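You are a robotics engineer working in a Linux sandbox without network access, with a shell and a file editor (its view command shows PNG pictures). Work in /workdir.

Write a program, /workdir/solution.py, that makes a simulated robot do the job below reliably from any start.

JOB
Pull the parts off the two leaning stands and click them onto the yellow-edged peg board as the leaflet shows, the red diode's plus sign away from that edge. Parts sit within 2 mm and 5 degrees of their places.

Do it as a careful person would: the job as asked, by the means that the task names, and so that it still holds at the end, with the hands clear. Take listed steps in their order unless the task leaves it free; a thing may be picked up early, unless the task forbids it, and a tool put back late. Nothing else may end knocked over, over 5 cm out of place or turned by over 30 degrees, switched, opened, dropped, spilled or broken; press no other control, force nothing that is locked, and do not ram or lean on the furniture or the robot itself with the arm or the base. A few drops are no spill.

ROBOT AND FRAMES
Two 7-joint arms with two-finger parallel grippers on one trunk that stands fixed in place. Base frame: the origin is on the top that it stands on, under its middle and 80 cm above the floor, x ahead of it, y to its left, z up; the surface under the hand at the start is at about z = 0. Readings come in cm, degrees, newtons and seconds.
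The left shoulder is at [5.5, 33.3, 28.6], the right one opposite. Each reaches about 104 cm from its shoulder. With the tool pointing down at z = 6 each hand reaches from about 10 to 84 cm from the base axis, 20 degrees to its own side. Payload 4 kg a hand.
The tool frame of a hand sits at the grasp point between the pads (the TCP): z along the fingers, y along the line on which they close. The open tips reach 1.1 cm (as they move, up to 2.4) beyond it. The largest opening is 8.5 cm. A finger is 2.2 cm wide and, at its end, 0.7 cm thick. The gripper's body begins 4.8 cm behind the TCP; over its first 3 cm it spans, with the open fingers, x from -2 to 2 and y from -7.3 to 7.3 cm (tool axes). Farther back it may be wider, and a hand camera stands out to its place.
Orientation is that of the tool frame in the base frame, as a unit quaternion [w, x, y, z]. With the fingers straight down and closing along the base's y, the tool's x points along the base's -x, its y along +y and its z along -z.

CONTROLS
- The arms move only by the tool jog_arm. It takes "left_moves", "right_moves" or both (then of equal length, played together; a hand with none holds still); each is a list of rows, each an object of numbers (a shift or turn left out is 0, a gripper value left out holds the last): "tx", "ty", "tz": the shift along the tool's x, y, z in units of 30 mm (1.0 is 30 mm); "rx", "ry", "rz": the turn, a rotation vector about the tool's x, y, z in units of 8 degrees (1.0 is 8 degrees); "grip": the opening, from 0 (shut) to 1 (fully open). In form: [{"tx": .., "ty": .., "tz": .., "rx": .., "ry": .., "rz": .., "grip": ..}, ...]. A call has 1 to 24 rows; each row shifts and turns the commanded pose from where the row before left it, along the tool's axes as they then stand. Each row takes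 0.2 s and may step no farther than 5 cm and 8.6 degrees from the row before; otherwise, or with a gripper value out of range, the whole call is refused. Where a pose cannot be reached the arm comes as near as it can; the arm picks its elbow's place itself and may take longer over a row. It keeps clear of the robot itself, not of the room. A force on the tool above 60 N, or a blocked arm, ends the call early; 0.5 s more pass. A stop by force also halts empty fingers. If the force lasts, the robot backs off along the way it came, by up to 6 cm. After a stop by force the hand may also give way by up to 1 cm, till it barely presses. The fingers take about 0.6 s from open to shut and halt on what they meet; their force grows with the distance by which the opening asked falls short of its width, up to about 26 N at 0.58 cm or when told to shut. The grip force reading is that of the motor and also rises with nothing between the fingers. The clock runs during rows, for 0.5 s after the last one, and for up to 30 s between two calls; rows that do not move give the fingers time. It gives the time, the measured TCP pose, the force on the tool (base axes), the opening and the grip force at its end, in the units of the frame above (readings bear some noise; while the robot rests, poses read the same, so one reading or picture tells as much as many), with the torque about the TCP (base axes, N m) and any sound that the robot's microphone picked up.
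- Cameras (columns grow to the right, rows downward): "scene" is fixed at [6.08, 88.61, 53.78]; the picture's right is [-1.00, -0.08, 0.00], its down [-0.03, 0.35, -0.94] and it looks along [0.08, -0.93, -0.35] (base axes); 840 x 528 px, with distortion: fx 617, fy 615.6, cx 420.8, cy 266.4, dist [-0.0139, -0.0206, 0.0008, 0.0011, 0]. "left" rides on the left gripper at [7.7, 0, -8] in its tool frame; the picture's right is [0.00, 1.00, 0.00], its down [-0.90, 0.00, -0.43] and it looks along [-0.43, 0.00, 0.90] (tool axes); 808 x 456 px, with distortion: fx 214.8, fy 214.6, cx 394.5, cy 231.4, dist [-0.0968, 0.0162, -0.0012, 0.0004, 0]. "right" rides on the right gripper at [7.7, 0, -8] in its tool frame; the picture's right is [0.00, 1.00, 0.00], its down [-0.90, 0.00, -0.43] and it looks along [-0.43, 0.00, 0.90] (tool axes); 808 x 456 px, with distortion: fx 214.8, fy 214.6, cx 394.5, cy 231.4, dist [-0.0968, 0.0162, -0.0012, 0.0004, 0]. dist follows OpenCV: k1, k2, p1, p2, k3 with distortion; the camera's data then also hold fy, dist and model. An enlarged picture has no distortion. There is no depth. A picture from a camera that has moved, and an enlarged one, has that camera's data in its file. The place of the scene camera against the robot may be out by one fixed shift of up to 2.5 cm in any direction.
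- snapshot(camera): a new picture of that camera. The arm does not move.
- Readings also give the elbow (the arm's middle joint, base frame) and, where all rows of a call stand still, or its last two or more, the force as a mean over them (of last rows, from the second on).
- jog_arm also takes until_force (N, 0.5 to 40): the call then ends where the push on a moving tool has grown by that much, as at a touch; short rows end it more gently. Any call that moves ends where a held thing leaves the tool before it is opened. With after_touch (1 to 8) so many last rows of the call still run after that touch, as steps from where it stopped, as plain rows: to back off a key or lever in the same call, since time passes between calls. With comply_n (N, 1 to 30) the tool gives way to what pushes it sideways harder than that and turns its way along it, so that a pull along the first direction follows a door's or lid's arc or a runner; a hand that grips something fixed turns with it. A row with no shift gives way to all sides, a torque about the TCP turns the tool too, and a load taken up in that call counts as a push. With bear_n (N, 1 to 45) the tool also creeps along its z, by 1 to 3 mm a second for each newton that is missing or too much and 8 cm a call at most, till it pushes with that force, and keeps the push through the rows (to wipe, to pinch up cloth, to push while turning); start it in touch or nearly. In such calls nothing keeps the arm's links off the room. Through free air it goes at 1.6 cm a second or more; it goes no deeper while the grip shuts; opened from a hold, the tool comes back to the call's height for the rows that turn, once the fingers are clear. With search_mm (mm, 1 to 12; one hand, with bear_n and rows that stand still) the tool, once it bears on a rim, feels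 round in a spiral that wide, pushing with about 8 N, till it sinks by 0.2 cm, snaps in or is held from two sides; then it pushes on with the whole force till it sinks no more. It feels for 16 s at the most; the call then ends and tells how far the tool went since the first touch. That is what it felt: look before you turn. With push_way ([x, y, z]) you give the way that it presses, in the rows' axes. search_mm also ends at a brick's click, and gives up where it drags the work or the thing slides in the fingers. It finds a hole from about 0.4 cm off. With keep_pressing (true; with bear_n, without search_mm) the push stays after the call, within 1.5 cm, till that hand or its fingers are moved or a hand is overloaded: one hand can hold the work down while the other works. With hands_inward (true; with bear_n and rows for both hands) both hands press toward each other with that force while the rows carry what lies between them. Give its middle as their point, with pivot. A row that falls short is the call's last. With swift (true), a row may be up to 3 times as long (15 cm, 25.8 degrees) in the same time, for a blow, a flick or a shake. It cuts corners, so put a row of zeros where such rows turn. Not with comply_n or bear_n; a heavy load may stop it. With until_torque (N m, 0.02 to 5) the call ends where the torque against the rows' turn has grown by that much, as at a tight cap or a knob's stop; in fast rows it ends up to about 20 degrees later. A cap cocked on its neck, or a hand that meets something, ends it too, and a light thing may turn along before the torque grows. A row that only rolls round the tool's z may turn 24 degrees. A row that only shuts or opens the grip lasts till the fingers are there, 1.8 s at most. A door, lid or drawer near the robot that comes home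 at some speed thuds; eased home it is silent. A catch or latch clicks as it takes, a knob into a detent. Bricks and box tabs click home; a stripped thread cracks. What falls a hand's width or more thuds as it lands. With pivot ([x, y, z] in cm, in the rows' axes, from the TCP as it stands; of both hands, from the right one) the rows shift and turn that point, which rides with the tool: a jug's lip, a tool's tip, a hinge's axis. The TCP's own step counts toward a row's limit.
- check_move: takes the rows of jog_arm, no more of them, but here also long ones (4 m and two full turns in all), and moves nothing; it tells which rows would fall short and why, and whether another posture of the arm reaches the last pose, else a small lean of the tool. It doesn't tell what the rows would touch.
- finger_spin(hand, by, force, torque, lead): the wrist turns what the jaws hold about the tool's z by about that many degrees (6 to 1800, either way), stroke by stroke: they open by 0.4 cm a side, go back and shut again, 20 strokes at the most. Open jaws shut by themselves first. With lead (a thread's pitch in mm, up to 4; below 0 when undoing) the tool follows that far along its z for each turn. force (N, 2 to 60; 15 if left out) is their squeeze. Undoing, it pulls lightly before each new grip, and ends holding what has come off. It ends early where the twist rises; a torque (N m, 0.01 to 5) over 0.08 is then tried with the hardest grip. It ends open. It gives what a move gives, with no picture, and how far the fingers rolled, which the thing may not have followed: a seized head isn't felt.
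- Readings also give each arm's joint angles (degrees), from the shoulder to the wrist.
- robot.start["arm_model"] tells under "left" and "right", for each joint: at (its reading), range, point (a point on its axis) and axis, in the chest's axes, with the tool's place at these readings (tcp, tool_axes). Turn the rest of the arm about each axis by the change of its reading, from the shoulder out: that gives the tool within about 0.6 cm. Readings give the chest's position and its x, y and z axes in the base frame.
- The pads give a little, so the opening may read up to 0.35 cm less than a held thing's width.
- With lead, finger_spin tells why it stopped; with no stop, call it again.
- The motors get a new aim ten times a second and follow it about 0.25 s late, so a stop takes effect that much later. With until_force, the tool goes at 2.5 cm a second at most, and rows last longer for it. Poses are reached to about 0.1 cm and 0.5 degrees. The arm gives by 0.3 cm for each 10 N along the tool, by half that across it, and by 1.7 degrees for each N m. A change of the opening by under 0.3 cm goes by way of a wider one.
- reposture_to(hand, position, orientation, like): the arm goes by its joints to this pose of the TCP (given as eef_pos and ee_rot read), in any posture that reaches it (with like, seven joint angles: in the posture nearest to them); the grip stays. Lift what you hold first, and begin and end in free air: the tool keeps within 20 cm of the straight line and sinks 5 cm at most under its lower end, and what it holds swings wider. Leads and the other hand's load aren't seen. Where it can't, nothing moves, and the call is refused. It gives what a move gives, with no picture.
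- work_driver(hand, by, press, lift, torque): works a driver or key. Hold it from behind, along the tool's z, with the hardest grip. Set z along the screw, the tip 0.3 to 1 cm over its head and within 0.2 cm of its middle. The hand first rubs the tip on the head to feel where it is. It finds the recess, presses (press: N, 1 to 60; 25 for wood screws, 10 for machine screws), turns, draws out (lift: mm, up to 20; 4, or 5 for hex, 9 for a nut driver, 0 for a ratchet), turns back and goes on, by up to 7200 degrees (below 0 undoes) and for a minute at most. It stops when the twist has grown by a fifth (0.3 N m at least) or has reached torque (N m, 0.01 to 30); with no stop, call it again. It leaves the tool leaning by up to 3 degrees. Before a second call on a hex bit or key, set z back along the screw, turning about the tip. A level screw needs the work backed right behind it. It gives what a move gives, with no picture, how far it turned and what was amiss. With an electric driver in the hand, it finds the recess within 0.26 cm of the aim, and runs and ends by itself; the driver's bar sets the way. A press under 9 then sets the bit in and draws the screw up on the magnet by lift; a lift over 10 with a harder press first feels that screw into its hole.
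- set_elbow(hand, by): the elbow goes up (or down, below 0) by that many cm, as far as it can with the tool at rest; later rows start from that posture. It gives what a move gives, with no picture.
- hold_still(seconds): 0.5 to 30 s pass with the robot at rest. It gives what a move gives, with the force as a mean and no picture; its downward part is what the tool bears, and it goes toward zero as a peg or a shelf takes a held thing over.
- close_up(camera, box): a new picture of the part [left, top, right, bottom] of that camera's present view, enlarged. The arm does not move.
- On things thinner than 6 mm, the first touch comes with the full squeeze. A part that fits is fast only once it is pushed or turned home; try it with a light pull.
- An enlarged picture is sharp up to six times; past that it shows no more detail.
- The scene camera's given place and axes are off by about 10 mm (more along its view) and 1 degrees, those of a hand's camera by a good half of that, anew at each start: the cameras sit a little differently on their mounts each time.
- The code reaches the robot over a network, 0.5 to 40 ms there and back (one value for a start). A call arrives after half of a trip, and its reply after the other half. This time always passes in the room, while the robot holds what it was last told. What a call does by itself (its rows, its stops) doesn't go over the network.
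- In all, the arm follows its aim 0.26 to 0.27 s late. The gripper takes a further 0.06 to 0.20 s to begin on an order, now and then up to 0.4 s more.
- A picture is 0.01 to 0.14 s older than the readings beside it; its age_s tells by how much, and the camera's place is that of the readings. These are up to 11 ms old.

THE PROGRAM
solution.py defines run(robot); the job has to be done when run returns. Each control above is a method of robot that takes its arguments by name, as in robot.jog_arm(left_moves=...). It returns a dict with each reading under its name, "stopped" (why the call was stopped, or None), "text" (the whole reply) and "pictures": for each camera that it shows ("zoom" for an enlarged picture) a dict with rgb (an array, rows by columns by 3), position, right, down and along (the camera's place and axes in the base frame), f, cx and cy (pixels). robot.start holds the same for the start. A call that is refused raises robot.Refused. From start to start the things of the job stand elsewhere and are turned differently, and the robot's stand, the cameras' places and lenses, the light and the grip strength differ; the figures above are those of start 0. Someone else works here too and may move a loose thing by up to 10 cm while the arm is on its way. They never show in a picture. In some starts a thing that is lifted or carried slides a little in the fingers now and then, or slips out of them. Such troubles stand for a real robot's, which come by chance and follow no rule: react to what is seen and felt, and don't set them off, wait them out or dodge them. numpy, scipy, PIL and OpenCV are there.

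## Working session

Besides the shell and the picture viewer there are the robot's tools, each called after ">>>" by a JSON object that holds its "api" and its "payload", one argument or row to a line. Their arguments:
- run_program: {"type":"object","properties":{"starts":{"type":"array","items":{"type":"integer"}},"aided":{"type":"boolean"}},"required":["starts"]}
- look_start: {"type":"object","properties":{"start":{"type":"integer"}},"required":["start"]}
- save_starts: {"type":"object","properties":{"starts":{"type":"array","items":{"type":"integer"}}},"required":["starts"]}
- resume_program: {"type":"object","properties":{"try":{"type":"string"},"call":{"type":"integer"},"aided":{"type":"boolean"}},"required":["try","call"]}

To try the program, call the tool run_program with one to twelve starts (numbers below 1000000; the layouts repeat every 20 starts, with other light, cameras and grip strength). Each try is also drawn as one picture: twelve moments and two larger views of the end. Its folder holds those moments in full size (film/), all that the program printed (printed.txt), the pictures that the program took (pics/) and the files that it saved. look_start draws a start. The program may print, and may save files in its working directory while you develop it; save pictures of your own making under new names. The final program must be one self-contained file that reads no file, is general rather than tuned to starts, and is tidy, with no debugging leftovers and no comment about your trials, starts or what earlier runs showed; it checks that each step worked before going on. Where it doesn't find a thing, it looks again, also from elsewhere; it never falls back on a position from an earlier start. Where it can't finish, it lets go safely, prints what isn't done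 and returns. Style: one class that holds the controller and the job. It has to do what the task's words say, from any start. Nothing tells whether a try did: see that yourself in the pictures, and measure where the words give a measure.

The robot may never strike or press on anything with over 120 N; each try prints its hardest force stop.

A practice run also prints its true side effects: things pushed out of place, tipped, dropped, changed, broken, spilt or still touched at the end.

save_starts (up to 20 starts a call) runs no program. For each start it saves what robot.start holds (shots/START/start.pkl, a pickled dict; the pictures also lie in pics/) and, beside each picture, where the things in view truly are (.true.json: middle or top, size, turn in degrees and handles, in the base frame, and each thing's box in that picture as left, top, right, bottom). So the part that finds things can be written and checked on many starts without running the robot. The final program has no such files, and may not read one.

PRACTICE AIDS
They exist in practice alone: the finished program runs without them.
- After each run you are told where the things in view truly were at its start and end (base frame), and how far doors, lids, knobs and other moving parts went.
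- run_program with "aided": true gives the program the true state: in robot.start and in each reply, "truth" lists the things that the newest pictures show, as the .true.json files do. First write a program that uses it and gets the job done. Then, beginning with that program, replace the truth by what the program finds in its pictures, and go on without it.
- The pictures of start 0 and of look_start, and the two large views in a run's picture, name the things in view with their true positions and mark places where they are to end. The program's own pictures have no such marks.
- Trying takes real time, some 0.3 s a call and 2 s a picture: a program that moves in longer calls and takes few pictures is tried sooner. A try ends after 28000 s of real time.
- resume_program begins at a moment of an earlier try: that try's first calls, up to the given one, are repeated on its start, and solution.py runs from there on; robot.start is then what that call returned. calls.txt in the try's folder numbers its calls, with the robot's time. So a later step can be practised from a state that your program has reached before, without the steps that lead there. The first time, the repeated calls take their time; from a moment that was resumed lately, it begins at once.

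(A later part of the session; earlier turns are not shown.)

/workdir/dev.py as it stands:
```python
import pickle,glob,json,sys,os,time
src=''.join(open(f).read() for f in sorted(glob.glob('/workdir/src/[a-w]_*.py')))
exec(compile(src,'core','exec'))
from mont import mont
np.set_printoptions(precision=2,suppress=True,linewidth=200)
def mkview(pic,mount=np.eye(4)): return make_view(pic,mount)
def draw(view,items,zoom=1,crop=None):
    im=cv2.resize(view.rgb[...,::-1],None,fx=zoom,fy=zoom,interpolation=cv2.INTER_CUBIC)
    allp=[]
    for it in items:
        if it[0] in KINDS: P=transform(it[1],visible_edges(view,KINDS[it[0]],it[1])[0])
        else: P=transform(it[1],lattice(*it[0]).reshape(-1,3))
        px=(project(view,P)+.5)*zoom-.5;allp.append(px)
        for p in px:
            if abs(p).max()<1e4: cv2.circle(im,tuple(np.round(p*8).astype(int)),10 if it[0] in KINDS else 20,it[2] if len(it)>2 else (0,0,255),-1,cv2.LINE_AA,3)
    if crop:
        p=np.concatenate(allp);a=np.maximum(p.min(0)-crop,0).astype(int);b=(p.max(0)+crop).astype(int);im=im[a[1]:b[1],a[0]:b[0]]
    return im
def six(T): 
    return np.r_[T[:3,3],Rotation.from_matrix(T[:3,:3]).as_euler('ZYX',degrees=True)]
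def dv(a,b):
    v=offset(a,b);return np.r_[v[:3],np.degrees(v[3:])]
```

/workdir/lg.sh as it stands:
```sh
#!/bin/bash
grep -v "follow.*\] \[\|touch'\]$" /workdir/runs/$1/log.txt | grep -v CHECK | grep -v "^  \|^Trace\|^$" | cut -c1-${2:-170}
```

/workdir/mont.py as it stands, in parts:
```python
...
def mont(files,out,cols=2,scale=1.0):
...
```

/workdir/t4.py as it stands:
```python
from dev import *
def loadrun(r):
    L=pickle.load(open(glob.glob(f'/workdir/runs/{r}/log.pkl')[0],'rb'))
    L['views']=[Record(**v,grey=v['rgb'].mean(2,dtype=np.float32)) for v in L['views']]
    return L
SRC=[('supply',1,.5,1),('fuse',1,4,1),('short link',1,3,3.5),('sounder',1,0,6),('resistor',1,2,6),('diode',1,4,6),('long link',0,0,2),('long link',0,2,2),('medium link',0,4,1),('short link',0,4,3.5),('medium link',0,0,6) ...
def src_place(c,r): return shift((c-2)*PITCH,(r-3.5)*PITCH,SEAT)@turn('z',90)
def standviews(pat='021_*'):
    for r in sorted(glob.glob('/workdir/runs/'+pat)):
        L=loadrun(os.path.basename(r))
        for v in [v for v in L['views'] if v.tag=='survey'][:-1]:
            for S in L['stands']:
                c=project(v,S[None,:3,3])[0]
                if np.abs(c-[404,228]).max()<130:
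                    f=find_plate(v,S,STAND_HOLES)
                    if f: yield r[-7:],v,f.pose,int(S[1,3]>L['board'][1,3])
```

>>> {"api": "run_program", "payload": {
  "starts": [20,21,33,23],
  "aided": true
}}

```text
start 20: the program ran to its end; ended at 789 s after 532 calls; force stops 0; side effects: none; picture: runs/025_start20/film.png
truly, at the start (base frame, cm): yellow-edged peg board middle [33.6, 6.7, 0.8], turned -91.0 degrees; supply block middle [17.4, 31.2, 5.4], turned -93.0 degrees; fuse card middle [17.4, 21.4, 4.8], turned -3.0 degrees; sounder card middle [29.0, 32.0, 13.5], turned -3.0 degrees; resistor card middle [28.7, 26.4, 13.5], turned -3.0 degrees; long link middle [23.9, -7.6, 6.5], turned -2.0 degrees; medium link middle [32.7, -8.0, 13.4], turned -2.0 degrees; diode card middle [28.4, 20.8, 13.5], turned -3.0 degrees; long link middle [23.7, -13.2, 6.5], turned -2.0 degrees; medium link middle [32.5, -13.6, 13.4], turned -2.0 degrees; medium link middle [21.2, -18.7, 4.8], turned -2.0 degrees; medium link middle [32.3, -19.2, 13.4], turned -2.0 degrees; short link middle [23.1, 23.9, 9.1], turned -3.0 degrees; short link middle [26.8, -19.0, 9.1], turned -2.0 degrees; link stand middle [27.4, -13.4, 7.8], turned -92.0 degrees; leaflet middle [60.3, 5.8, 13.3], turned -90.0 degrees
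truly, at the end (base frame, cm): yellow-edged peg board middle [33.6, 6.7, 0.8], turned -91.0 degrees; supply block middle [17.4, 3.6, 1.9], turned -3.0 degrees; fuse card middle [16.9, 6.4, 0.5], turned -5.0 degrees; sounder card middle [29.5, 5.7, 1.7], turned 2.0 degrees; resistor card middle [28.7, 26.4, 13.5], turned -3.0 degrees; long link middle [23.9, -7.6, 6.5], turned -2.0 degrees; medium link middle [32.7, -8.0, 13.4], turned -2.0 degrees; diode card middle [29.9, 11.9, 2.0], turned -63.0 degrees; long link middle [29.2, -0.7, 1.9], turned 45.0 degrees; medium link middle [38.7, -7.9, 0.5], turned 108.0 degrees; medium link middle [21.3, -18.7, 4.8], turned -2.0 degrees; medium link middle [32.3, -19.2, 13.4], turned -2.0 degrees; short link middle [23.1, 23.9, 9.1], turned -3.0 degrees; short link middle [28.8, -15.1, 10.5], turned 88.0 degrees; module stand middle [23.6, 26.7, 7.8], turned -93.0 degrees; link stand middle [27.4, -13.4, 7.8], turned -92.0 degrees
truly, parts that move: fan switch slides from 0 (shut) to 6 (open) mm: 0 at the start, 0 to 0 on the way, 0 at the end; speed knob turns from 0 (shut) to 180 (open) degrees: -0 at the start, -0 to -0 on the way, -0 at the end
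solution.py:1199: UserWarning: Gimbal lock detected. Setting third angle to zero since it is not possible to uniquely determine all angles.
  s.note('follow',sys._getframe(1).f_code.co_name,goal,ok and np.round(s.state[s.hand+'_joint angles']).astype(int),ok and dv(goal,s.tool())[:3]);return ok

start 21: the program ran to its end; ended at 661 s after 372 calls; force stops 0; side effects: none; picture: runs/025_start21/film.png
truly, at the start (base frame, cm): yellow-edged peg board middle [36.3, 36.5, 0.8], turned -89.0 degrees; supply block middle [18.2, 61.1, 5.4], turned -89.0 degrees; fuse card middle [18.8, 51.3, 4.8], turned 1.0 degrees; sounder card middle [29.7, 62.6, 13.5], turned 1.0 degrees; resistor card middle [29.7, 57.0, 13.5], turned 1.0 degrees; long link middle [18.2, 19.6, 6.5], turned 7.0 degrees; medium link middle [27.0, 20.7, 13.4], turned 7.0 degrees; diode card middle [29.9, 51.4, 13.5], turned 1.0 degrees; long link middle [18.9, 14.0, 6.5], turned 7.0 degrees; medium link middle [27.7, 15.1, 13.4], turned 7.0 degrees; medium link middle [17.4, 8.2, 4.8], turned 7.0 degrees; medium link middle [28.4, 9.6, 13.4], turned 7.0 degrees; short link middle [24.3, 54.2, 9.1], turned 1.0 degrees; short link middle [22.9, 8.9, 9.1], turned 7.0 degrees; red diode module middle [64.3, -6.4, 15.3], turned 180.0 degrees; module stand middle [24.6, 57.0, 7.8], turned -89.0 degrees
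truly, at the end (base frame, cm): yellow-edged peg board middle [36.3, 36.5, 0.8], turned -89.0 degrees; supply block middle [30.9, 43.4, 2.6], turned -89.0 degrees; fuse card middle [18.8, 51.3, 4.8], turned 1.0 degrees; sounder card middle [28.2, 55.5, 12.9], turned 1.0 degrees; resistor card middle [29.7, 57.0, 13.5], turned 1.0 degrees; long link middle [18.2, 19.5, 6.5], turned 7.0 degrees; medium link middle [27.0, 20.7, 13.4], turned 7.0 degrees; diode card middle [35.6, 43.6, 2.2], turned -89.0 degrees; long link middle [19.3, 16.5, 7.2], turned 30.0 degrees; medium link middle [27.7, 15.1, 13.4], turned 7.0 degrees; medium link middle [17.4, 8.2, 4.8], turned 7.0 degrees; medium link middle [36.1, 21.3, 0.5], turned 113.0 degrees; short link middle [24.3, 54.2, 9.1], turned 1.0 degrees; short link middle [25.2, 16.4, 11.4], turned 7.0 degrees; leaflet middle [62.1, 37.7, 13.3], turned -89.0 degrees; module stand middle [24.6, 57.0, 7.8], turned -89.0 degrees
truly, parts that move: slide switch slides from 0 (shut) to 6 (open) mm: 0 at the start, 0 to 0 on the way, 0 at the end

start 33: the program ran to its end; ended at 688 s after 414 calls; force stops 0; side effects: none; picture: runs/025_start33/film.png
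truly, at the start (base frame, cm): yellow-edged peg board middle [31.2, 8.0, 0.8], turned -84.0 degrees; supply block middle [28.8, 33.3, 5.4], turned -93.0 degrees; fuse card middle [28.9, 23.4, 4.8], turned -3.0 degrees; sounder card middle [40.4, 34.2, 13.5], turned -3.0 degrees; resistor card middle [40.1, 28.6, 13.5], turned -3.0 degrees; long link middle [34.0, -7.3, 6.5], turned -2.0 degrees; medium link middle [42.8, -7.5, 13.4], turned -2.0 degrees; diode card middle [39.9, 23.0, 13.5], turned -3.0 degrees; long link middle [33.8, -12.8, 6.5], turned -2.0 degrees; medium link middle [42.6, -13.1, 13.4], turned -2.0 degrees; medium link middle [31.5, -18.4, 4.8], turned -2.0 degrees; medium link middle [42.5, -18.7, 13.4], turned -2.0 degrees; short link middle [34.5, 26.0, 9.1], turned -3.0 degrees; short link middle [37.0, -18.5, 9.1], turned -2.0 degrees; link stand middle [37.5, -13.0, 7.8], turned -92.0 degrees; battery block middle [27.9, 63.2, 1.6], turned -90.0 degrees
truly, at the end (base frame, cm): yellow-edged peg board middle [31.2, 8.0, 0.8], turned -84.0 degrees; supply block middle [27.3, 14.6, 2.8], turned -84.0 degrees; fuse card middle [14.5, 8.2, 0.5], turned -5.0 degrees; sounder card middle [35.7, 17.3, 2.0], turned 6.0 degrees; resistor card middle [40.1, 28.5, 13.5], turned -2.0 degrees; long link middle [34.0, -7.2, 6.5], turned -2.0 degrees; medium link middle [42.8, -7.5, 13.4], turned -2.0 degrees; diode card middle [33.1, 4.4, 2.0], turned -152.0 degrees; long link middle [37.2, 0.9, 1.7], turned 49.0 degrees; medium link middle [42.6, -13.1, 13.4], turned -2.0 degrees; medium link middle [36.1, -0.9, 2.4], turned -154.0 degrees; medium link middle [42.5, -18.7, 13.4], turned -2.0 degrees; short link middle [34.5, 26.0, 9.1], turned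 -2.0 degrees; short link middle [34.1, -5.3, 1.0], turned -111.0 degrees; module stand middle [35.0, 28.8, 7.8], turned -92.0 degrees; leaflet middle [61.4, 6.5, 13.3], turned -96.0 degrees
truly, parts that move: fan switch slides from 0 (shut) to 6 (open) mm: 0 at the start, 0 to 0 on the way, 0 at the end; fan turns from 0 (shut) to 360 (open) degrees: -0 at the start, -0 to -0 on the way, -0 at the end; speed knob turns from 0 (shut) to 180 (open) degrees: -0 at the start, -0 to -0 on the way, -0 at the end
solution.py:1199: UserWarning: Gimbal lock detected. Setting third angle to zero since it is not possible to uniquely determine all angles.
  s.note('follow',sys._getframe(1).f_code.co_name,goal,ok and np.round(s.state[s.hand+'_joint angles']).astype(int),ok and dv(goal,s.tool())[:3]);return ok

start 23: the program ran to its end; ended at 593 s after 358 calls; force stops 0; side effects: none; picture: runs/025_start23/film.png
truly, at the start (base frame, cm): yellow-edged peg board middle [31.1, 32.3, 0.8], turned -96.0 degrees; supply block middle [27.1, 58.4, 5.4], turned -92.0 degrees; fuse card middle [27.2, 48.6, 4.8], turned -2.0 degrees; sounder card middle [38.6, 59.4, 13.5], turned -2.0 degrees; resistor card middle [38.4, 53.8, 13.5], turned -2.0 degrees; long link middle [29.2, 14.9, 6.5], turned 6.0 degrees; medium link middle [37.9, 15.8, 13.4], turned 6.0 degrees; diode card middle [38.2, 48.2, 13.5], turned -2.0 degrees; long link middle [29.7, 9.3, 6.5], turned 6.0 degrees; medium link middle [38.5, 10.3, 13.4], turned 6.0 degrees; medium link middle [28.1, 3.6, 4.8], turned 6.0 degrees; medium link middle [39.1, 4.7, 13.4], turned 6.0 degrees; short link middle [32.8, 51.2, 9.1], turned -2.0 degrees; short link middle [33.6, 4.1, 9.1],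 turned 6.0 degrees; link stand middle [33.4, 9.7, 7.8], turned -84.0 degrees; module stand middle [33.3, 54.0, 7.8], turned -92.0 degrees
truly, at the end (base frame, cm): yellow-edged peg board middle [31.1, 32.3, 0.8], turned -96.0 degrees; supply block middle [27.4, 38.9, 2.8], turned -108.0 degrees; fuse card middle [27.3, 48.5, 4.8], turned -2.0 degrees; sounder card middle [35.9, 36.7, 1.7], turned -82.0 degrees; resistor card middle [38.4, 53.8, 13.5], turned -2.0 degrees; long link middle [29.2, 14.9, 6.5], turned 6.0 degrees; medium link middle [37.9, 15.8, 13.4], turned 6.0 degrees; diode card middle [32.8, 31.1, 1.9], turned 175.0 degrees; long link middle [34.9, 22.6, 1.7], turned 102.0 degrees; medium link middle [38.5, 10.2, 13.4], turned 6.0 degrees; medium link middle [28.1, 3.5, 4.8], turned 6.0 degrees; medium link middle [30.9, 15.9, 1.4], turned -3.0 degrees; short link middle [32.9, 51.2, 9.1], turned -2.0 degrees; short link middle [40.1, 18.8, 0.5], turned -9.0 degrees; leaflet middle [57.6, 35.3, 13.3], turned -97.0 degrees; module stand middle [33.3, 53.9, 7.8], turned -92.0 degrees
```

```bash
cd /workdir; ./lg.sh 025_start20 150 | grep reposture | head -5; ./lg.sh 025_start33 300 | grep -A22 "giver" | grep -v "reposture\|plan" | head -16; ./lg.sh 025_start21 150 | grep -B1 -A1 "drop supply\|TROUBLE" | head; python - <<'EOF'
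from t4 import *
ims=[]
L=loadrun('025_start33');V=L['views'];i=[k for k,v in enumerate(V) if v.tag=='MAIN']
ims=[V[k].rgb[...,::-1] for k in i[:3]]
f=sorted(glob.glob('runs/025_start33/pics/*scene.png'));print(f)
ims.append(cv2.imread(f[-1])[:456,:808])
mont(ims,'v/a.png',2)
EOF
```

```text
[1 8 r]   reposture [-59   2   0 102   0  76   0] [-52   2   8 102   0  76   1]
[20 26 l]   reposture [ 54   2   0 102   0  76   0] [155  -2 102 104   2  76   0]
[33 32 l]   reposture [ 54   2   0 102   0  76   0] [157  -1 104 104   2  76   1]
[46 39 l]   reposture [ 54   2   0 102   0  76   0] [156  -1 102 104   2  76   0]
[59 46 l]   reposture [ 54   2   0 102   0  76   0] [157  -2 104 104   2  76   0]
[97 155 r] giver right (0, 0, 12) True
[103 167 l] taker True
[106 167 l] 0 every row is in reach
[107 167 l] -0.5 every row is in reach
[108 167 l] -1 every row is in reach
[109 171 l] in [ 2.73  0.03 -1.7  -0.23 -0.    0.  ]
[112 173 l] taker opening 2.08 [2.4, -0.1, 0.3]
[115 187 l] taker opening 2.08
[154 253 r] check supply [-0.    0.02  0.02 -0.02 -0.1   0.17] 1.0
[158 259 r] at [ 0.06  0.03  0.05 -0.06 -0.05 -0.2 ]
[159 260 r] closed 4.7 4.74 [-1.4, -0.6, -0.8]
[165 269 r] drop supply [27.23 14.7   7.24  5.69  0.05 -0.31]
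[204 343 r] check sounder [ 0.05  0.02  0.05  0.04  0.22 -0.03] 1.0
[128 253 l] closed 7.72 7.6 [0.0, 0.1, -0.1]
[136 282 l] drop supply [30.75 43.54  7.53  0.97  0.24  0.08]
[160 314 l] plan ('sounder', 4, 3, 0, 90) 10 left (180, 0, 0) [ 30.    62.33  13.13  -0.41 -38.     0.46] 
['runs/025_start33/pics/000_scene.png', 'runs/025_start33/pics/134_scene.png']
```

View /workdir/v/a.png

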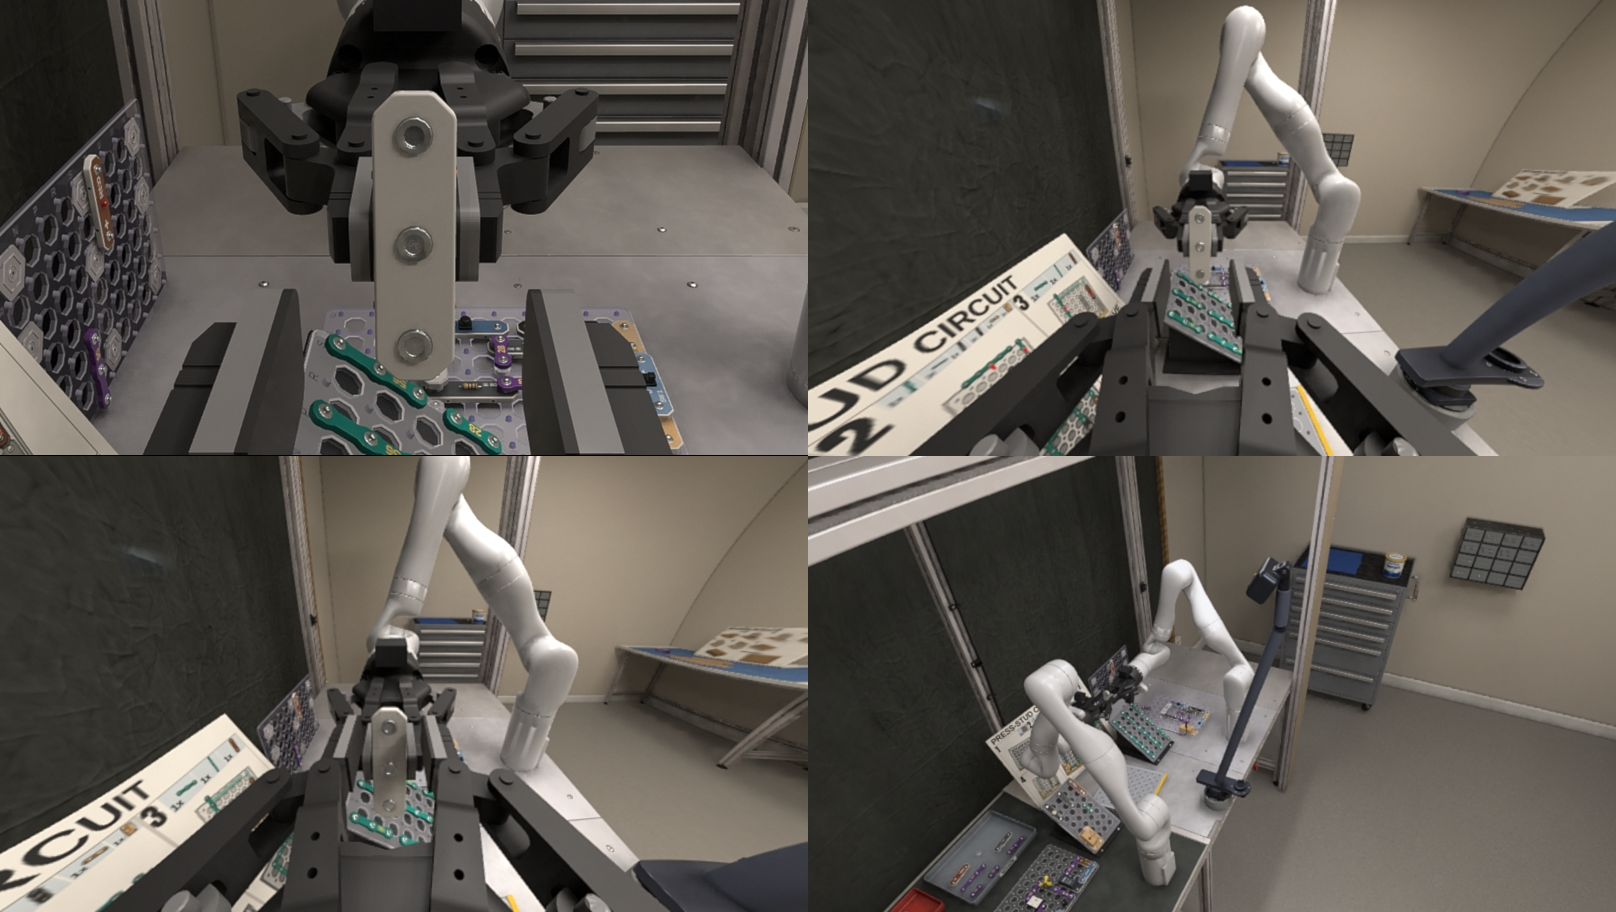

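```bash
cd /workdir && ls && wc -l src/*.py && cat build.sh && cat src/a_geo.py
```

```text
base.py
build.sh
cal0.py
cal1.py
dev.py
devlib.py
e1.py
e2.py
e3.py
f0.txt
f1.txt
feas.py
feas2.py
geo.pkl
geo1.py
geo2.py
kin.py
lg.sh
mont.py
off.py
pics
runs
shots
solution.py
src
start0
t1.py
t10.py
t2.py
t3.py
t4.py
t5.py
t6.py
t7.py
t8.py
t9.py
truth.py
util.py
v
  428 src/a_geo.py
  131 src/b_arm.py
  590 src/c_class.py
   68 src/x_dev.py
 1217 total
#!/bin/bash
# build.sh [main-expression | file.py]
cd /workdir
cat src/[a-w]_*.py src/x_dev.py > solution.py
if [ -f "$1" ]; then cat "$1" >> solution.py; else echo "def MAIN(d): ${1:-d.build()}" >> solution.py; fi
python -c "import ast;ast.parse(open('/workdir/solution.py').read())"
"""Builds the leaflet's press-stud circuit on the yellow-edged peg board.

Lengths are in cm and poses are 4 x 4 matrices.  A peg plate (the board or a
stand) has its origin amid its pegs, level with the rims of its octagonal holes;
x counts the columns and y the rows.  The board's yellow edge runs before row 0.
A part has its origin amid its underside and x along its length.
"""
from collections import Counter
from itertools import chain, islice, product
from types import SimpleNamespace as Record

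import cv2
import numpy as np
from scipy.ndimage import gaussian_filter1d
from scipy.spatial.transform import Rotation

PITCH = 2.8  # from peg to peg
THICK = 0.65  # a part's body, and so one level of the circuit
SEAT = 0.11  # a plate's top, over the rims of its holes
BOARD_HEIGHT, BOARD_HOLES = 1.08, (6, 6)
YELLOW_EDGE = 10.55  # from the board's origin
STAND_HEIGHT, STAND_HOLES, STAND_TILT = 8.6, (4, 7), 38
LEAFLET_TILT = 62

# The leaflet's steps: kind, column, row, level, heading.  The diode's plus sign is at its -x end.
CIRCUIT = [
    ("supply", 0.5, 1, 0, 90), ("fuse", 4, 0, 0, 0), ("sounder", 4, 3, 0, 90),
    ("resistor", 6, 1, 0, 90), ("long link", 3, 6, 0, 0), ("medium link", 6, 5, 0, 90),
    ("medium link", 2, 0, 1, 0), ("long link", 1, 4, 1, 90), ("diode", 6, 3, 1, -90),
    ("medium link", 4, 5, 1, 90), ("medium link", 4, 1, 1, 90),
    ("short link", 5.5, 6, 1, 0), ("short link", 5.5, 0, 1, 0),
]

HANDS = ("left", "right")
UP = np.array([0.0, 0.0, 1.0])
DOWN = np.diag([-1.0, 1.0, -1.0, 1.0])  # the fingers straight down, the camera on the -x side
FULL_OPENING = 8.5
UPPER_ARM, FOREARM, WRIST_TO_TCP = 42.1, 31.4, 31.0
SWIVELS = np.radians([0, -20, 20, -40, 40])  # of the elbow, from its highest place
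TILTS = (0, 12, -12, 24, -24, 36, -36, -42, 46)  # of the hand on a part; above 0 its camera is on the upper side
TIP_GAP = 0.18  # from the lowest corner of a finger to the underside of the part that it holds


# ---------------------------------------------------------------- poses

def unit(v):
    return v / (np.linalg.norm(v, axis=-1, keepdims=True) + 1e-12)


def nudge(v):
    """Poses from shifts and rotation vectors, six numbers each."""
    v = np.array(v, float)
    pose = np.tile(np.eye(4), v.shape[:-1] + (1, 1))
    pose[..., :3, :3] = Rotation.from_rotvec(v[..., 3:]).as_matrix()
    pose[..., :3, 3] = v[..., :3]
    return pose


def shift(x, y, z):
    return nudge([x, y, z, 0, 0, 0])


def turn(axis, degrees):
    return nudge(np.eye(6)[3 + "xyz".index(axis)] * np.radians(degrees))


def offset(a, b):
    """The shift and rotation vector from pose a to pose b, in a's axes."""
    step = np.linalg.inv(a) @ b
    return np.concatenate([step[..., :3, 3], Rotation.from_matrix(step[..., :3, :3]).as_rotvec()], -1)


def transform(pose, points):
    return np.asarray(points, float) @ np.swapaxes(pose[..., :3, :3], -1, -2) + pose[..., None, :3, 3]


def line(a, b, step):
    """Poses from just after a up to b, at most a step or 7.5 degrees apart."""
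    move = offset(a, b)
    count = int(max(np.linalg.norm(move[:3]) / step, np.linalg.norm(move[3:]) / np.radians(7.5))) + 1
    return a @ nudge(np.arange(1, count + 1)[:, None] / count * move)


def rows_through(start, poses):
    """The rows of jog_arm that lead from a pose through the given ones."""
    steps = offset(np.concatenate([[start], poses[:-1]]), poses) / np.repeat([3, np.radians(8)], 3)
    return [dict(zip(("tx", "ty", "tz", "rx", "ry", "rz"), step)) for step in steps.tolist()]


def level(board):
    """The board's pose as it would be flat on the table."""
    return shift(*board[:2, 3], BOARD_HEIGHT) @ turn("z", np.degrees(np.arctan2(board[1, 0], board[0, 0])))


def grid(xs, ys, z=0.0):
    x, y = np.meshgrid(xs, ys)
    return np.stack([x, y, np.full(x.shape, z)], -1)


def lattice(columns, rows):
    """A centred lattice of the pegs' pitch."""
    return grid(np.arange(columns) - (columns - 1) / 2, np.arange(rows) - (rows - 1) / 2) * PITCH


# ---------------------------------------------------------------- the parts

def contour(corners, height, foot):
    """Points along a polygon: x, y, z, the normal that leaves the part's face, and the z of the
    edge that shows when this normal points at the camera (nan if then it is hidden)."""
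    corners, points = np.array(corners, float), []
    for a, b in zip(corners, np.roll(corners, -1, 0)):
        count = max(1, round(np.linalg.norm(b - a) / 0.25))
        x, y = unit(b - a)
        points += [[*(a + (b - a) * (i + 0.5) / count), height, y, -x, foot] for i in range(count)]
    return np.array(points)


def disc(x, y, radius=0.41, height=THICK + 0.02):
    angles = np.arange(12) * -np.pi / 6
    return contour(np.c_[x + radius * np.cos(angles), y + radius * np.sin(angles)], height, np.nan)


def make_link(count):
    studs = lattice(count, 1)[0, :, 0]
    end = studs[-1] + 0.68
    side = [(x + dx, y) for x in studs for dx, y in ((-0.8, -0.49), (-0.33, -0.69), (0.33, -0.69), (0.8, -0.49))]
    side = np.array([(-end, -0.3)] + side[1:-1] + [(end, -0.3)])
    edges = [contour(np.r_[side, -side], THICK - 0.04, 0.08)] + [disc(x, 0) for x in studs]
    return Record(half=np.array([end, 0.69]), tone="green", edges=np.concatenate(edges), label=None,
                  bump=([-end + 0.4, -0.25, 0], [end - 0.4, 0.25, 1.0]), holds=[PITCH] * (count > 2))


def make_card(tone, label, width=1.03, studs=((-PITCH, 0), (PITCH, 0)), marks=(),
              bump=([-0.7, -0.7, 0], [0.7, 0.7, 1.3])):
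    inner = width - 0.11
    side = np.array([(-3.7, 0.53 - inner), (-3.16, -inner), (3.16, -inner), (3.7, 0.53 - inner)])
    face = contour(np.r_[side, -side], THICK, THICK)
    face = face[~np.all((face[:, :2] > bump[0][:2]) & (face[:, :2] < np.add(bump[1][:2], 0.3)), axis=1)]
    edges = np.concatenate([face] + [disc(*stud) for stud in studs] + list(marks))
    return Record(half=np.array([3.8, width]), tone=tone, edges=edges, label=label, bump=bump, holds=[2.0])


# half: half length and width; tone: what sets the face off in a picture; label: the middle and
# half size of a printed patch whose like at the other end is blank; bump: what stands up from the
# face; holds: places to grip besides the middle.  Each is looked for before those it might pass for.
KINDS = {
    "supply": make_card("warm", (-2.8, -1.4, 0.5, 0.5), 2.37, [(-2.8, -1.4), (2.8, -1.4), (-2.8, 1.4)],
                        bump=([-2.2, -0.35, 0], [3.5, 2.3, 2.8])),
    "fuse": make_card("warm", (-1.5, -0.3, 0.8, 0.4), marks=[disc(0, 0)]),
    "diode": make_card("warm", (0.85, 0, 0.3, 0.3)),
    "sounder": make_card("dark", (-2.05, -0.55, 0.35, 0.2), marks=[disc(0, 0, 0.68, THICK + 0.35)]),
    "resistor": make_card("dark", (-1.75, -0.52, 0.6, 0.18)),
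    "long link": make_link(5),
    "medium link": make_link(3),
    "short link": make_link(2),
}


def seats(step):
    """The poses on the board that fulfil a step of the circuit."""
    kind, column, row, level, heading = step
    pose = shift((column - 3) * PITCH, (row - 3) * PITCH, SEAT + level * THICK) @ turn("z", heading)
    return [pose] if KINDS[kind].label else [pose, pose @ turn("z", 180)]


# ---------------------------------------------------------------- pictures

def camera_pose(picture):
    pose = shift(*picture["position"])
    pose[:3, :3] = Rotation.from_matrix(np.c_[picture["right"], picture["down"], picture["along"]]).as_matrix()
    return pose


def make_view(picture, mount):
    """A view of a picture; the mount is how the camera sits against its stated place."""
    stated = camera_pose(picture)
    return Record(rgb=picture["rgb"], grey=picture["rgb"].mean(2, dtype=np.float32), dist=picture.get("dist", (0, 0)),
                  f=np.array([picture["f"], picture.get("fy", picture["f"])]),
                  centre=np.array([picture["cx"], picture["cy"]]) - 0.5, stated=stated, pose=stated @ mount)


def project(view, points):
    local = (points - view.pose[:3, 3]) @ view.pose[:3, :3]
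    flat = np.clip(local[..., :2] / np.maximum(local[..., 2:], 1e-3), -50, 50)
    r2 = (flat ** 2).sum(-1, keepdims=True)
    return view.f * flat * (1 + view.dist[0] * r2 + view.dist[1] * r2 ** 2) + view.centre


def sample(view, image, points):
    """The image's values where the view shows a two-dimensional array of points; nan outside."""
    pixels = project(view, points).astype(np.float32)
    return cv2.remap(image, pixels[..., 0], pixels[..., 1], cv2.INTER_LINEAR, borderValue=(np.nan,) * 3)


def rectify(view, image, plane, half, scale):
    """The image as it would look from straight over a plane, at scale pixels to the cm."""
    xs, ys = (np.arange(-round(h * scale), round(h * scale) + 1) / scale for h in half)
    return sample(view, image, transform(plane, grid(xs, ys)))


def toned(view, tone):
    """A channel in which the named colour is high."""
    red, green, blue = cv2.split(view.rgb.astype(np.float32))
    total = red + green + blue + 15
    if tone == "dark":
        return -0.25 * np.log(total)
    return {"green": green - red, "warm": red - blue, "yellow": np.minimum(red, green) - blue}[tone] / total


def misfit(pose, marks):
    """How far the rays to marks pass from their points on a body at a pose in the camera's axes."""
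    local = np.linalg.inv(pose)
    eye, rays = local[:3, 3], marks[:, 5:] @ local[:3, :3].T
    hits = eye + rays * ((marks[:, 2] - eye[2]) / rays[:, 2])[:, None]
    return ((hits - marks[:, :3])[:, :2] * marks[:, 3:5]).sum(1)


def sightings(view, pose, points, normals, seen):
    """Marks for misfit: points of a body, the directions that count, and the rays to where they showed."""
    return np.c_[points, normals, transform(np.linalg.inv(view.pose) @ pose, seen)]


def solve(misses, v, noise, leeway):
    """The values that bring the misses to zero, outliers aside, each held to zero by its leeway."""
    for _ in range(8):
        miss = misses(v)
        slopes = np.array([(misses(v + step) - miss) / 1e-5 for step in np.eye(len(v)) * 1e-5])
        weighted = slopes / (noise ** 2 + miss ** 2)
        v = v - np.linalg.solve(weighted @ slopes.T + np.diag(leeway ** -2), weighted @ miss + v / leeway ** 2)
    return v


def adjust(view, expected, pose, marks, noise, leeway, swell=1e-4):
    """The pose that best explains the marks, and their misses.

    It is held to the expected one by a leeway in cm and degrees; blur may move all edges outward by about swell.
    """
    def misses(v):
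        return misfit(np.linalg.inv(view.pose) @ expected @ nudge(v[:6]), marks) - v[6]

    v = solve(misses, np.r_[offset(expected, pose), 0], noise, np.r_[leeway[:3], np.radians(leeway[3:]), swell])
    return expected @ nudge(v[:6]), np.abs(misses(v))


def find_holes(view, pose, holes, radius):
    """Which of the holes of a plate show within a radius of their places, and where in its plane."""
    scale, size, half = 20, 26, np.abs(holes).max(0)[:2].round() + 4
    x, y, _ = np.abs(np.moveaxis(grid(*[np.arange(-size, size + 1) / scale] * 2), -1, 0))
    rim = np.exp(-((np.maximum(np.maximum(x, y), (x + y) / 2 ** 0.5) - 0.97) / 0.07) ** 2)
    top = np.nan_to_num(rectify(view, view.grey, pose, half, scale))
    lines = np.minimum(cv2.morphologyEx(top, cv2.MORPH_TOPHAT, np.ones((5, 5))), 60)
    match = cv2.matchTemplate(lines, rim.astype(np.float32), cv2.TM_CCOEFF_NORMED)
    reach, found, seen = round(radius * scale), [], []
    for index, hole in enumerate(holes):
        left, upper = np.round((hole[:2] + half) * scale).astype(int) - size - reach
        window = match[upper:upper + 2 * reach + 1, left:left + 2 * reach + 1]
        _, score, _, (u, v) = cv2.minMaxLoc(window)
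        if score > 0.38 and 0 < min(u, v) and max(u, v) < 2 * reach:
            fine = [summit(*window[v, u - 1:u + 2]), summit(*window[v - 1:v + 2, u])]
            found.append(index)
            seen.append([*((np.array([left + u, upper + v]) + size + fine) / scale - half), 0])
    return found, np.array(seen)


def summit(before, middle, after):
    """The place of a parabola's top, from three samples a unit apart."""
    return np.clip((after - before) / (2 * (2 * middle - before - after) + 1e-9), -0.5, 0.5)


def fit_plate(view, expected, shape, radius, leeway):
    """A plate's pose from its holes and the marks that agree with it, or None."""
    pose, holes = expected, lattice(*shape).reshape(-1, 3)
    for reach in (radius, max(0.3, radius / 2), 0.2):
        found, seen = find_holes(view, pose, holes, reach)
        if len(found) < 4:
            return None
        marks = np.concatenate([sightings(view, pose, holes[found], [axis] * len(found), seen) for axis in np.eye(2)])
        pose, misses = adjust(view, expected, pose, marks, reach / 10, leeway)
    good = misses.reshape(2, -1).max(0) < 0.06
    return Record(pose=pose, count=good.sum(), marks=marks[np.tile(good, 2)]) if good.sum() >= 4 else None


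def recentre(view, pose, shape):
    """A plate's pose moved by whole pegs, if that takes in clearly more of the holes in view."""
    wide = lattice(shape[0] + 6, shape[1] + 6)
    present = np.zeros(wide.shape[:2])
    present.flat[find_holes(view, pose, wide.reshape(-1, 3), 0.2)[0]] = 1
    counts = np.lib.stride_tricks.sliding_window_view(present, shape[::-1]).sum((2, 3))
    counts[3, 3] += 1.5
    row, column = np.unravel_index(counts.argmax(), counts.shape)
    return pose @ shift((column - 3) * PITCH, (row - 3) * PITCH, 0)


def find_plate(view, guess, shape):
    """A plate's fit from a rough guess, if most of it shows."""
    loose = (2, 2, 2, 3, 3, 10)
    fit = fit_plate(view, guess, shape, 1.3, loose)
    fit = fit and fit_plate(view, recentre(view, fit.pose, shape), shape, 0.4, loose)
    return fit if fit and fit.count >= 0.33 * np.prod(shape) else None


def fit_mount(seen, board):
    """The camera's mount and the board's pose that explain the marks of several views, and the worst view's miss."""
    flat = level(board)
    leeway = np.array([1, 1, 1, 0.02, 0.02, 0.02, 5, 5, 0.2, 0.01, 0.01, 0.3])

    def misses(v):
        return [misfit(np.linalg.inv(stated @ nudge(v[:6])) @ flat @ nudge(v[6:]), marks) for _, stated, marks in seen]

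    v = solve(lambda v: np.concatenate(misses(v)), np.zeros(12), 0.15, leeway)
    return nudge(v[:6]), flat @ nudge(v[6:]), max(np.sqrt(np.mean(miss ** 2)) for miss in misses(v))


def board_guesses(view):
    """The poses that the board may have on either side of each long yellow strip in view."""
    scale, half, guesses = 5, np.array([50, 60]), []
    plane = shift(*view.pose[:2, 3], BOARD_HEIGHT)
    yellow = np.nan_to_num(rectify(view, toned(view, "yellow"), plane, half, scale)) > 0.16
    for outline in cv2.findContours(yellow.astype(np.uint8), cv2.RETR_EXTERNAL, cv2.CHAIN_APPROX_NONE)[0]:
        middle, size, angle = cv2.minAreaRect(outline)
        if 13 < max(size) / scale < 24 and min(size) / scale < 3:
            strip = plane @ shift(*(np.array(middle) / scale - half), 0) @ turn("z", angle + 90 * (size[1] > size[0]))
            guesses += [strip @ turn("z", side) @ shift(0, YELLOW_EDGE, 0) for side in (0, 180)]
    return sorted(guesses, key=lambda pose: -pose[0, 3])


def has_yellow_edge(view, board):
    """Whether yellow shows along the board's front, and not along its back."""
    band = grid(np.arange(-8, 8.1, 0.5), np.arange(-0.6, 0.61, 0.1) - YELLOW_EDGE, SEAT)
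    front, back = ((np.nan_to_num(sample(view, toned(view, "yellow"), transform(pose, band))) > 0.16).any(0).mean()
                   for pose in (board, board @ turn("z", 180)))
    return front > back + 0.25


def stand_guesses(view, around, leaflet):
    """Poses before the leaflet at which dark holes and light bars alternate as on a stand, likeliest first."""
    scale, half, border = 3, 24, 12
    shade = cv2.GaussianBlur(toned(view, "dark"), (0, 0), 0.8)
    points = grid(lattice(4, 1)[0, :, 0], lattice(1, 15)[:, 0, 1] / 2)
    slope = shift(0, 0, STAND_HEIGHT) @ turn("x", STAND_TILT)
    layers = [rectify(view, shade, shift(*around[:2], z), [half + border] * 2, scale)
              for z in transform(slope, points[:, 0])[:, 2]]
    headings, side, scores = np.arange(-120, -59, 3), 2 * half * scale + 1, []
    for heading in headings:
        places = np.round((transform(turn("z", heading) @ slope, points)[..., :2] + border) * scale).astype(int)
        dark = np.array([[layer[v:v + side, u:u + side] for u, v in row] for layer, row in zip(layers, places)])
        contrast = dark[1::2] - np.maximum(dark[:-1:2], dark[2::2])
        scores.append(np.nan_to_num(np.clip(contrast, -0.02, 0.08)).mean((0, 1)))
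    ground = grid(*(np.linspace(middle - half, middle + half, side) for middle in around[:2]))
    best = np.where(transform(np.linalg.inv(leaflet), ground)[..., 2] > 3, np.max(scores, 0), -1)
    for _ in range(2):
        u, v = cv2.minMaxLoc(best)[3]
        yield shift(*ground[v, u]) @ turn("z", headings[np.argmax([score[v, u] for score in scores])]) @ slope
        best[np.linalg.norm(ground - ground[v, u], axis=2) < 12] = -1


def find_leaflet(views, board):
    """The leaning plane behind the board on which the views agree best."""
    images = [cv2.GaussianBlur(view.grey, (0, 0), 1) - cv2.GaussianBlur(view.grey, (0, 0), 4) for view in views]
    sheet = grid(np.arange(-22, 22, 0.4), np.arange(0, 22, 0.4))

    def agreement(plane):
        prints = np.nan_to_num([np.tanh(sample(view, image, transform(plane, sheet)) / 15)
                                for view, image in zip(views, images)])
        return (prints.sum(0) ** 2).sum() - (prints ** 2).sum()

    return max((shift(board[0, 3] + distance, board[1, 3], 0) @ turn("z", heading) @ turn("x", LEAFLET_TILT)
                for distance in np.arange(11, 36, 0.5) for heading in np.arange(-111, -68, 3)), key=agreement)


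def visible_edges(view, kind, pose):
    """The points and normals of a part's edges as they show from the camera."""
    edges = kind.edges.copy()
    eye = (np.linalg.inv(pose) @ view.pose)[:3, 3]
    facing = (unit(eye - edges[:, :3])[:, :2] * edges[:, 3:5]).sum(1)
    edges[:, 2] = np.where(facing > 0.3 * np.isnan(edges[:, 5]), edges[:, 5], edges[:, 2])
    edges = edges[~np.isnan(edges[:, 2])]
    return edges[:, :3], np.c_[edges[:, 3:5], np.zeros(len(edges))]


def likeness(view, kind, poses, reach):
    """For each of many poses, the share of a part's edges at which its colour ends within reach."""
    image, (points, normals) = toned(view, kind.tone), visible_edges(view, kind, poses[len(poses) // 2])
    inner, *outer = (sample(view, image, transform(poses, points + normals * depth))
                     for depth in (-reach, *np.arange(0.05 - reach, reach + 0.06, 0.08)[1:]))
    return np.nan_to_num(np.clip((inner - np.min(outer, 0)) / 0.08, 0, 1)).mean(1)


def fit_part(view, kind, expected, leeway, guess=None):
    """A part's pose from its edges, and the share of those in view that agree with it."""
    image, pose = toned(view, kind.tone), expected if guess is None else guess
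    for reach in (0.3, 0.15, 0.1):
        points, normals = visible_edges(view, kind, pose)
        depths = np.arange(-reach - 0.06, reach + 0.061, 0.015)
        profiles = sample(view, image, transform(pose, points[:, None] + normals[:, None] * depths[:, None]))
        shown = ~np.isnan(profiles).any(1)
        drops = -gaussian_filter1d(np.nan_to_num(profiles), 1.5, order=1, mode="nearest")
        at = (drops * np.exp(-0.7 * (depths / reach) ** 2))[:, 1:-1].argmax(1) + 1
        around = [drops[np.arange(len(at)), at + i] for i in (-1, 0, 1)]
        strong = shown & (around[1] > 0.005)
        if strong.sum() < 15:
            return expected, 0.0
        seen = points + normals * (depths[at] + 0.015 * summit(*around))[:, None]
        marks = sightings(view, pose, points, normals[:, :2], seen)[strong]
        pose, misses = adjust(view, expected, pose, marks, max(0.04, reach / 4), leeway, 0.04)
    return pose, (misses < 0.05).sum() / max(shown.sum(), 0.6 * len(shown))


def spot_part(view, kind, expected, leeway):
    """Like fit_part, for a part that may lie up to twice its leeway from the expected pose, within its plane."""
    steps = [np.arange(-int(2 * most / step), int(2 * most / step) + 1) * step
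             for most, step in zip(np.take(leeway, (0, 1, 5)), (0.25, 0.25, 4))]
    moves = np.array([(x, y, 0, 0, 0, np.radians(angle)) for x, y, angle in product(*steps)])
    poses = expected @ nudge(moves)
    scores = likeness(view, kind, poses, 0.2) - 0.03 * np.linalg.norm(moves * (1, 1, 0, 0, 0, 3), axis=1)
    return fit_part(view, kind, expected, leeway, poses[scores.argmax()])


def read_heading(view, kind, pose):
    """The pose, or the same turned end for end, as the part's printed label tells."""
    if not kind.label:
        return pose
    x, y, length, width = kind.label
    patch = grid(x + np.linspace(-length, length, 25), y + np.linspace(-width, width, 15), THICK)
    image = toned(view, kind.tone)
    return max((pose, pose @ turn("z", 180)), key=lambda p: np.nanstd(sample(view, image, transform(p, patch))))
```

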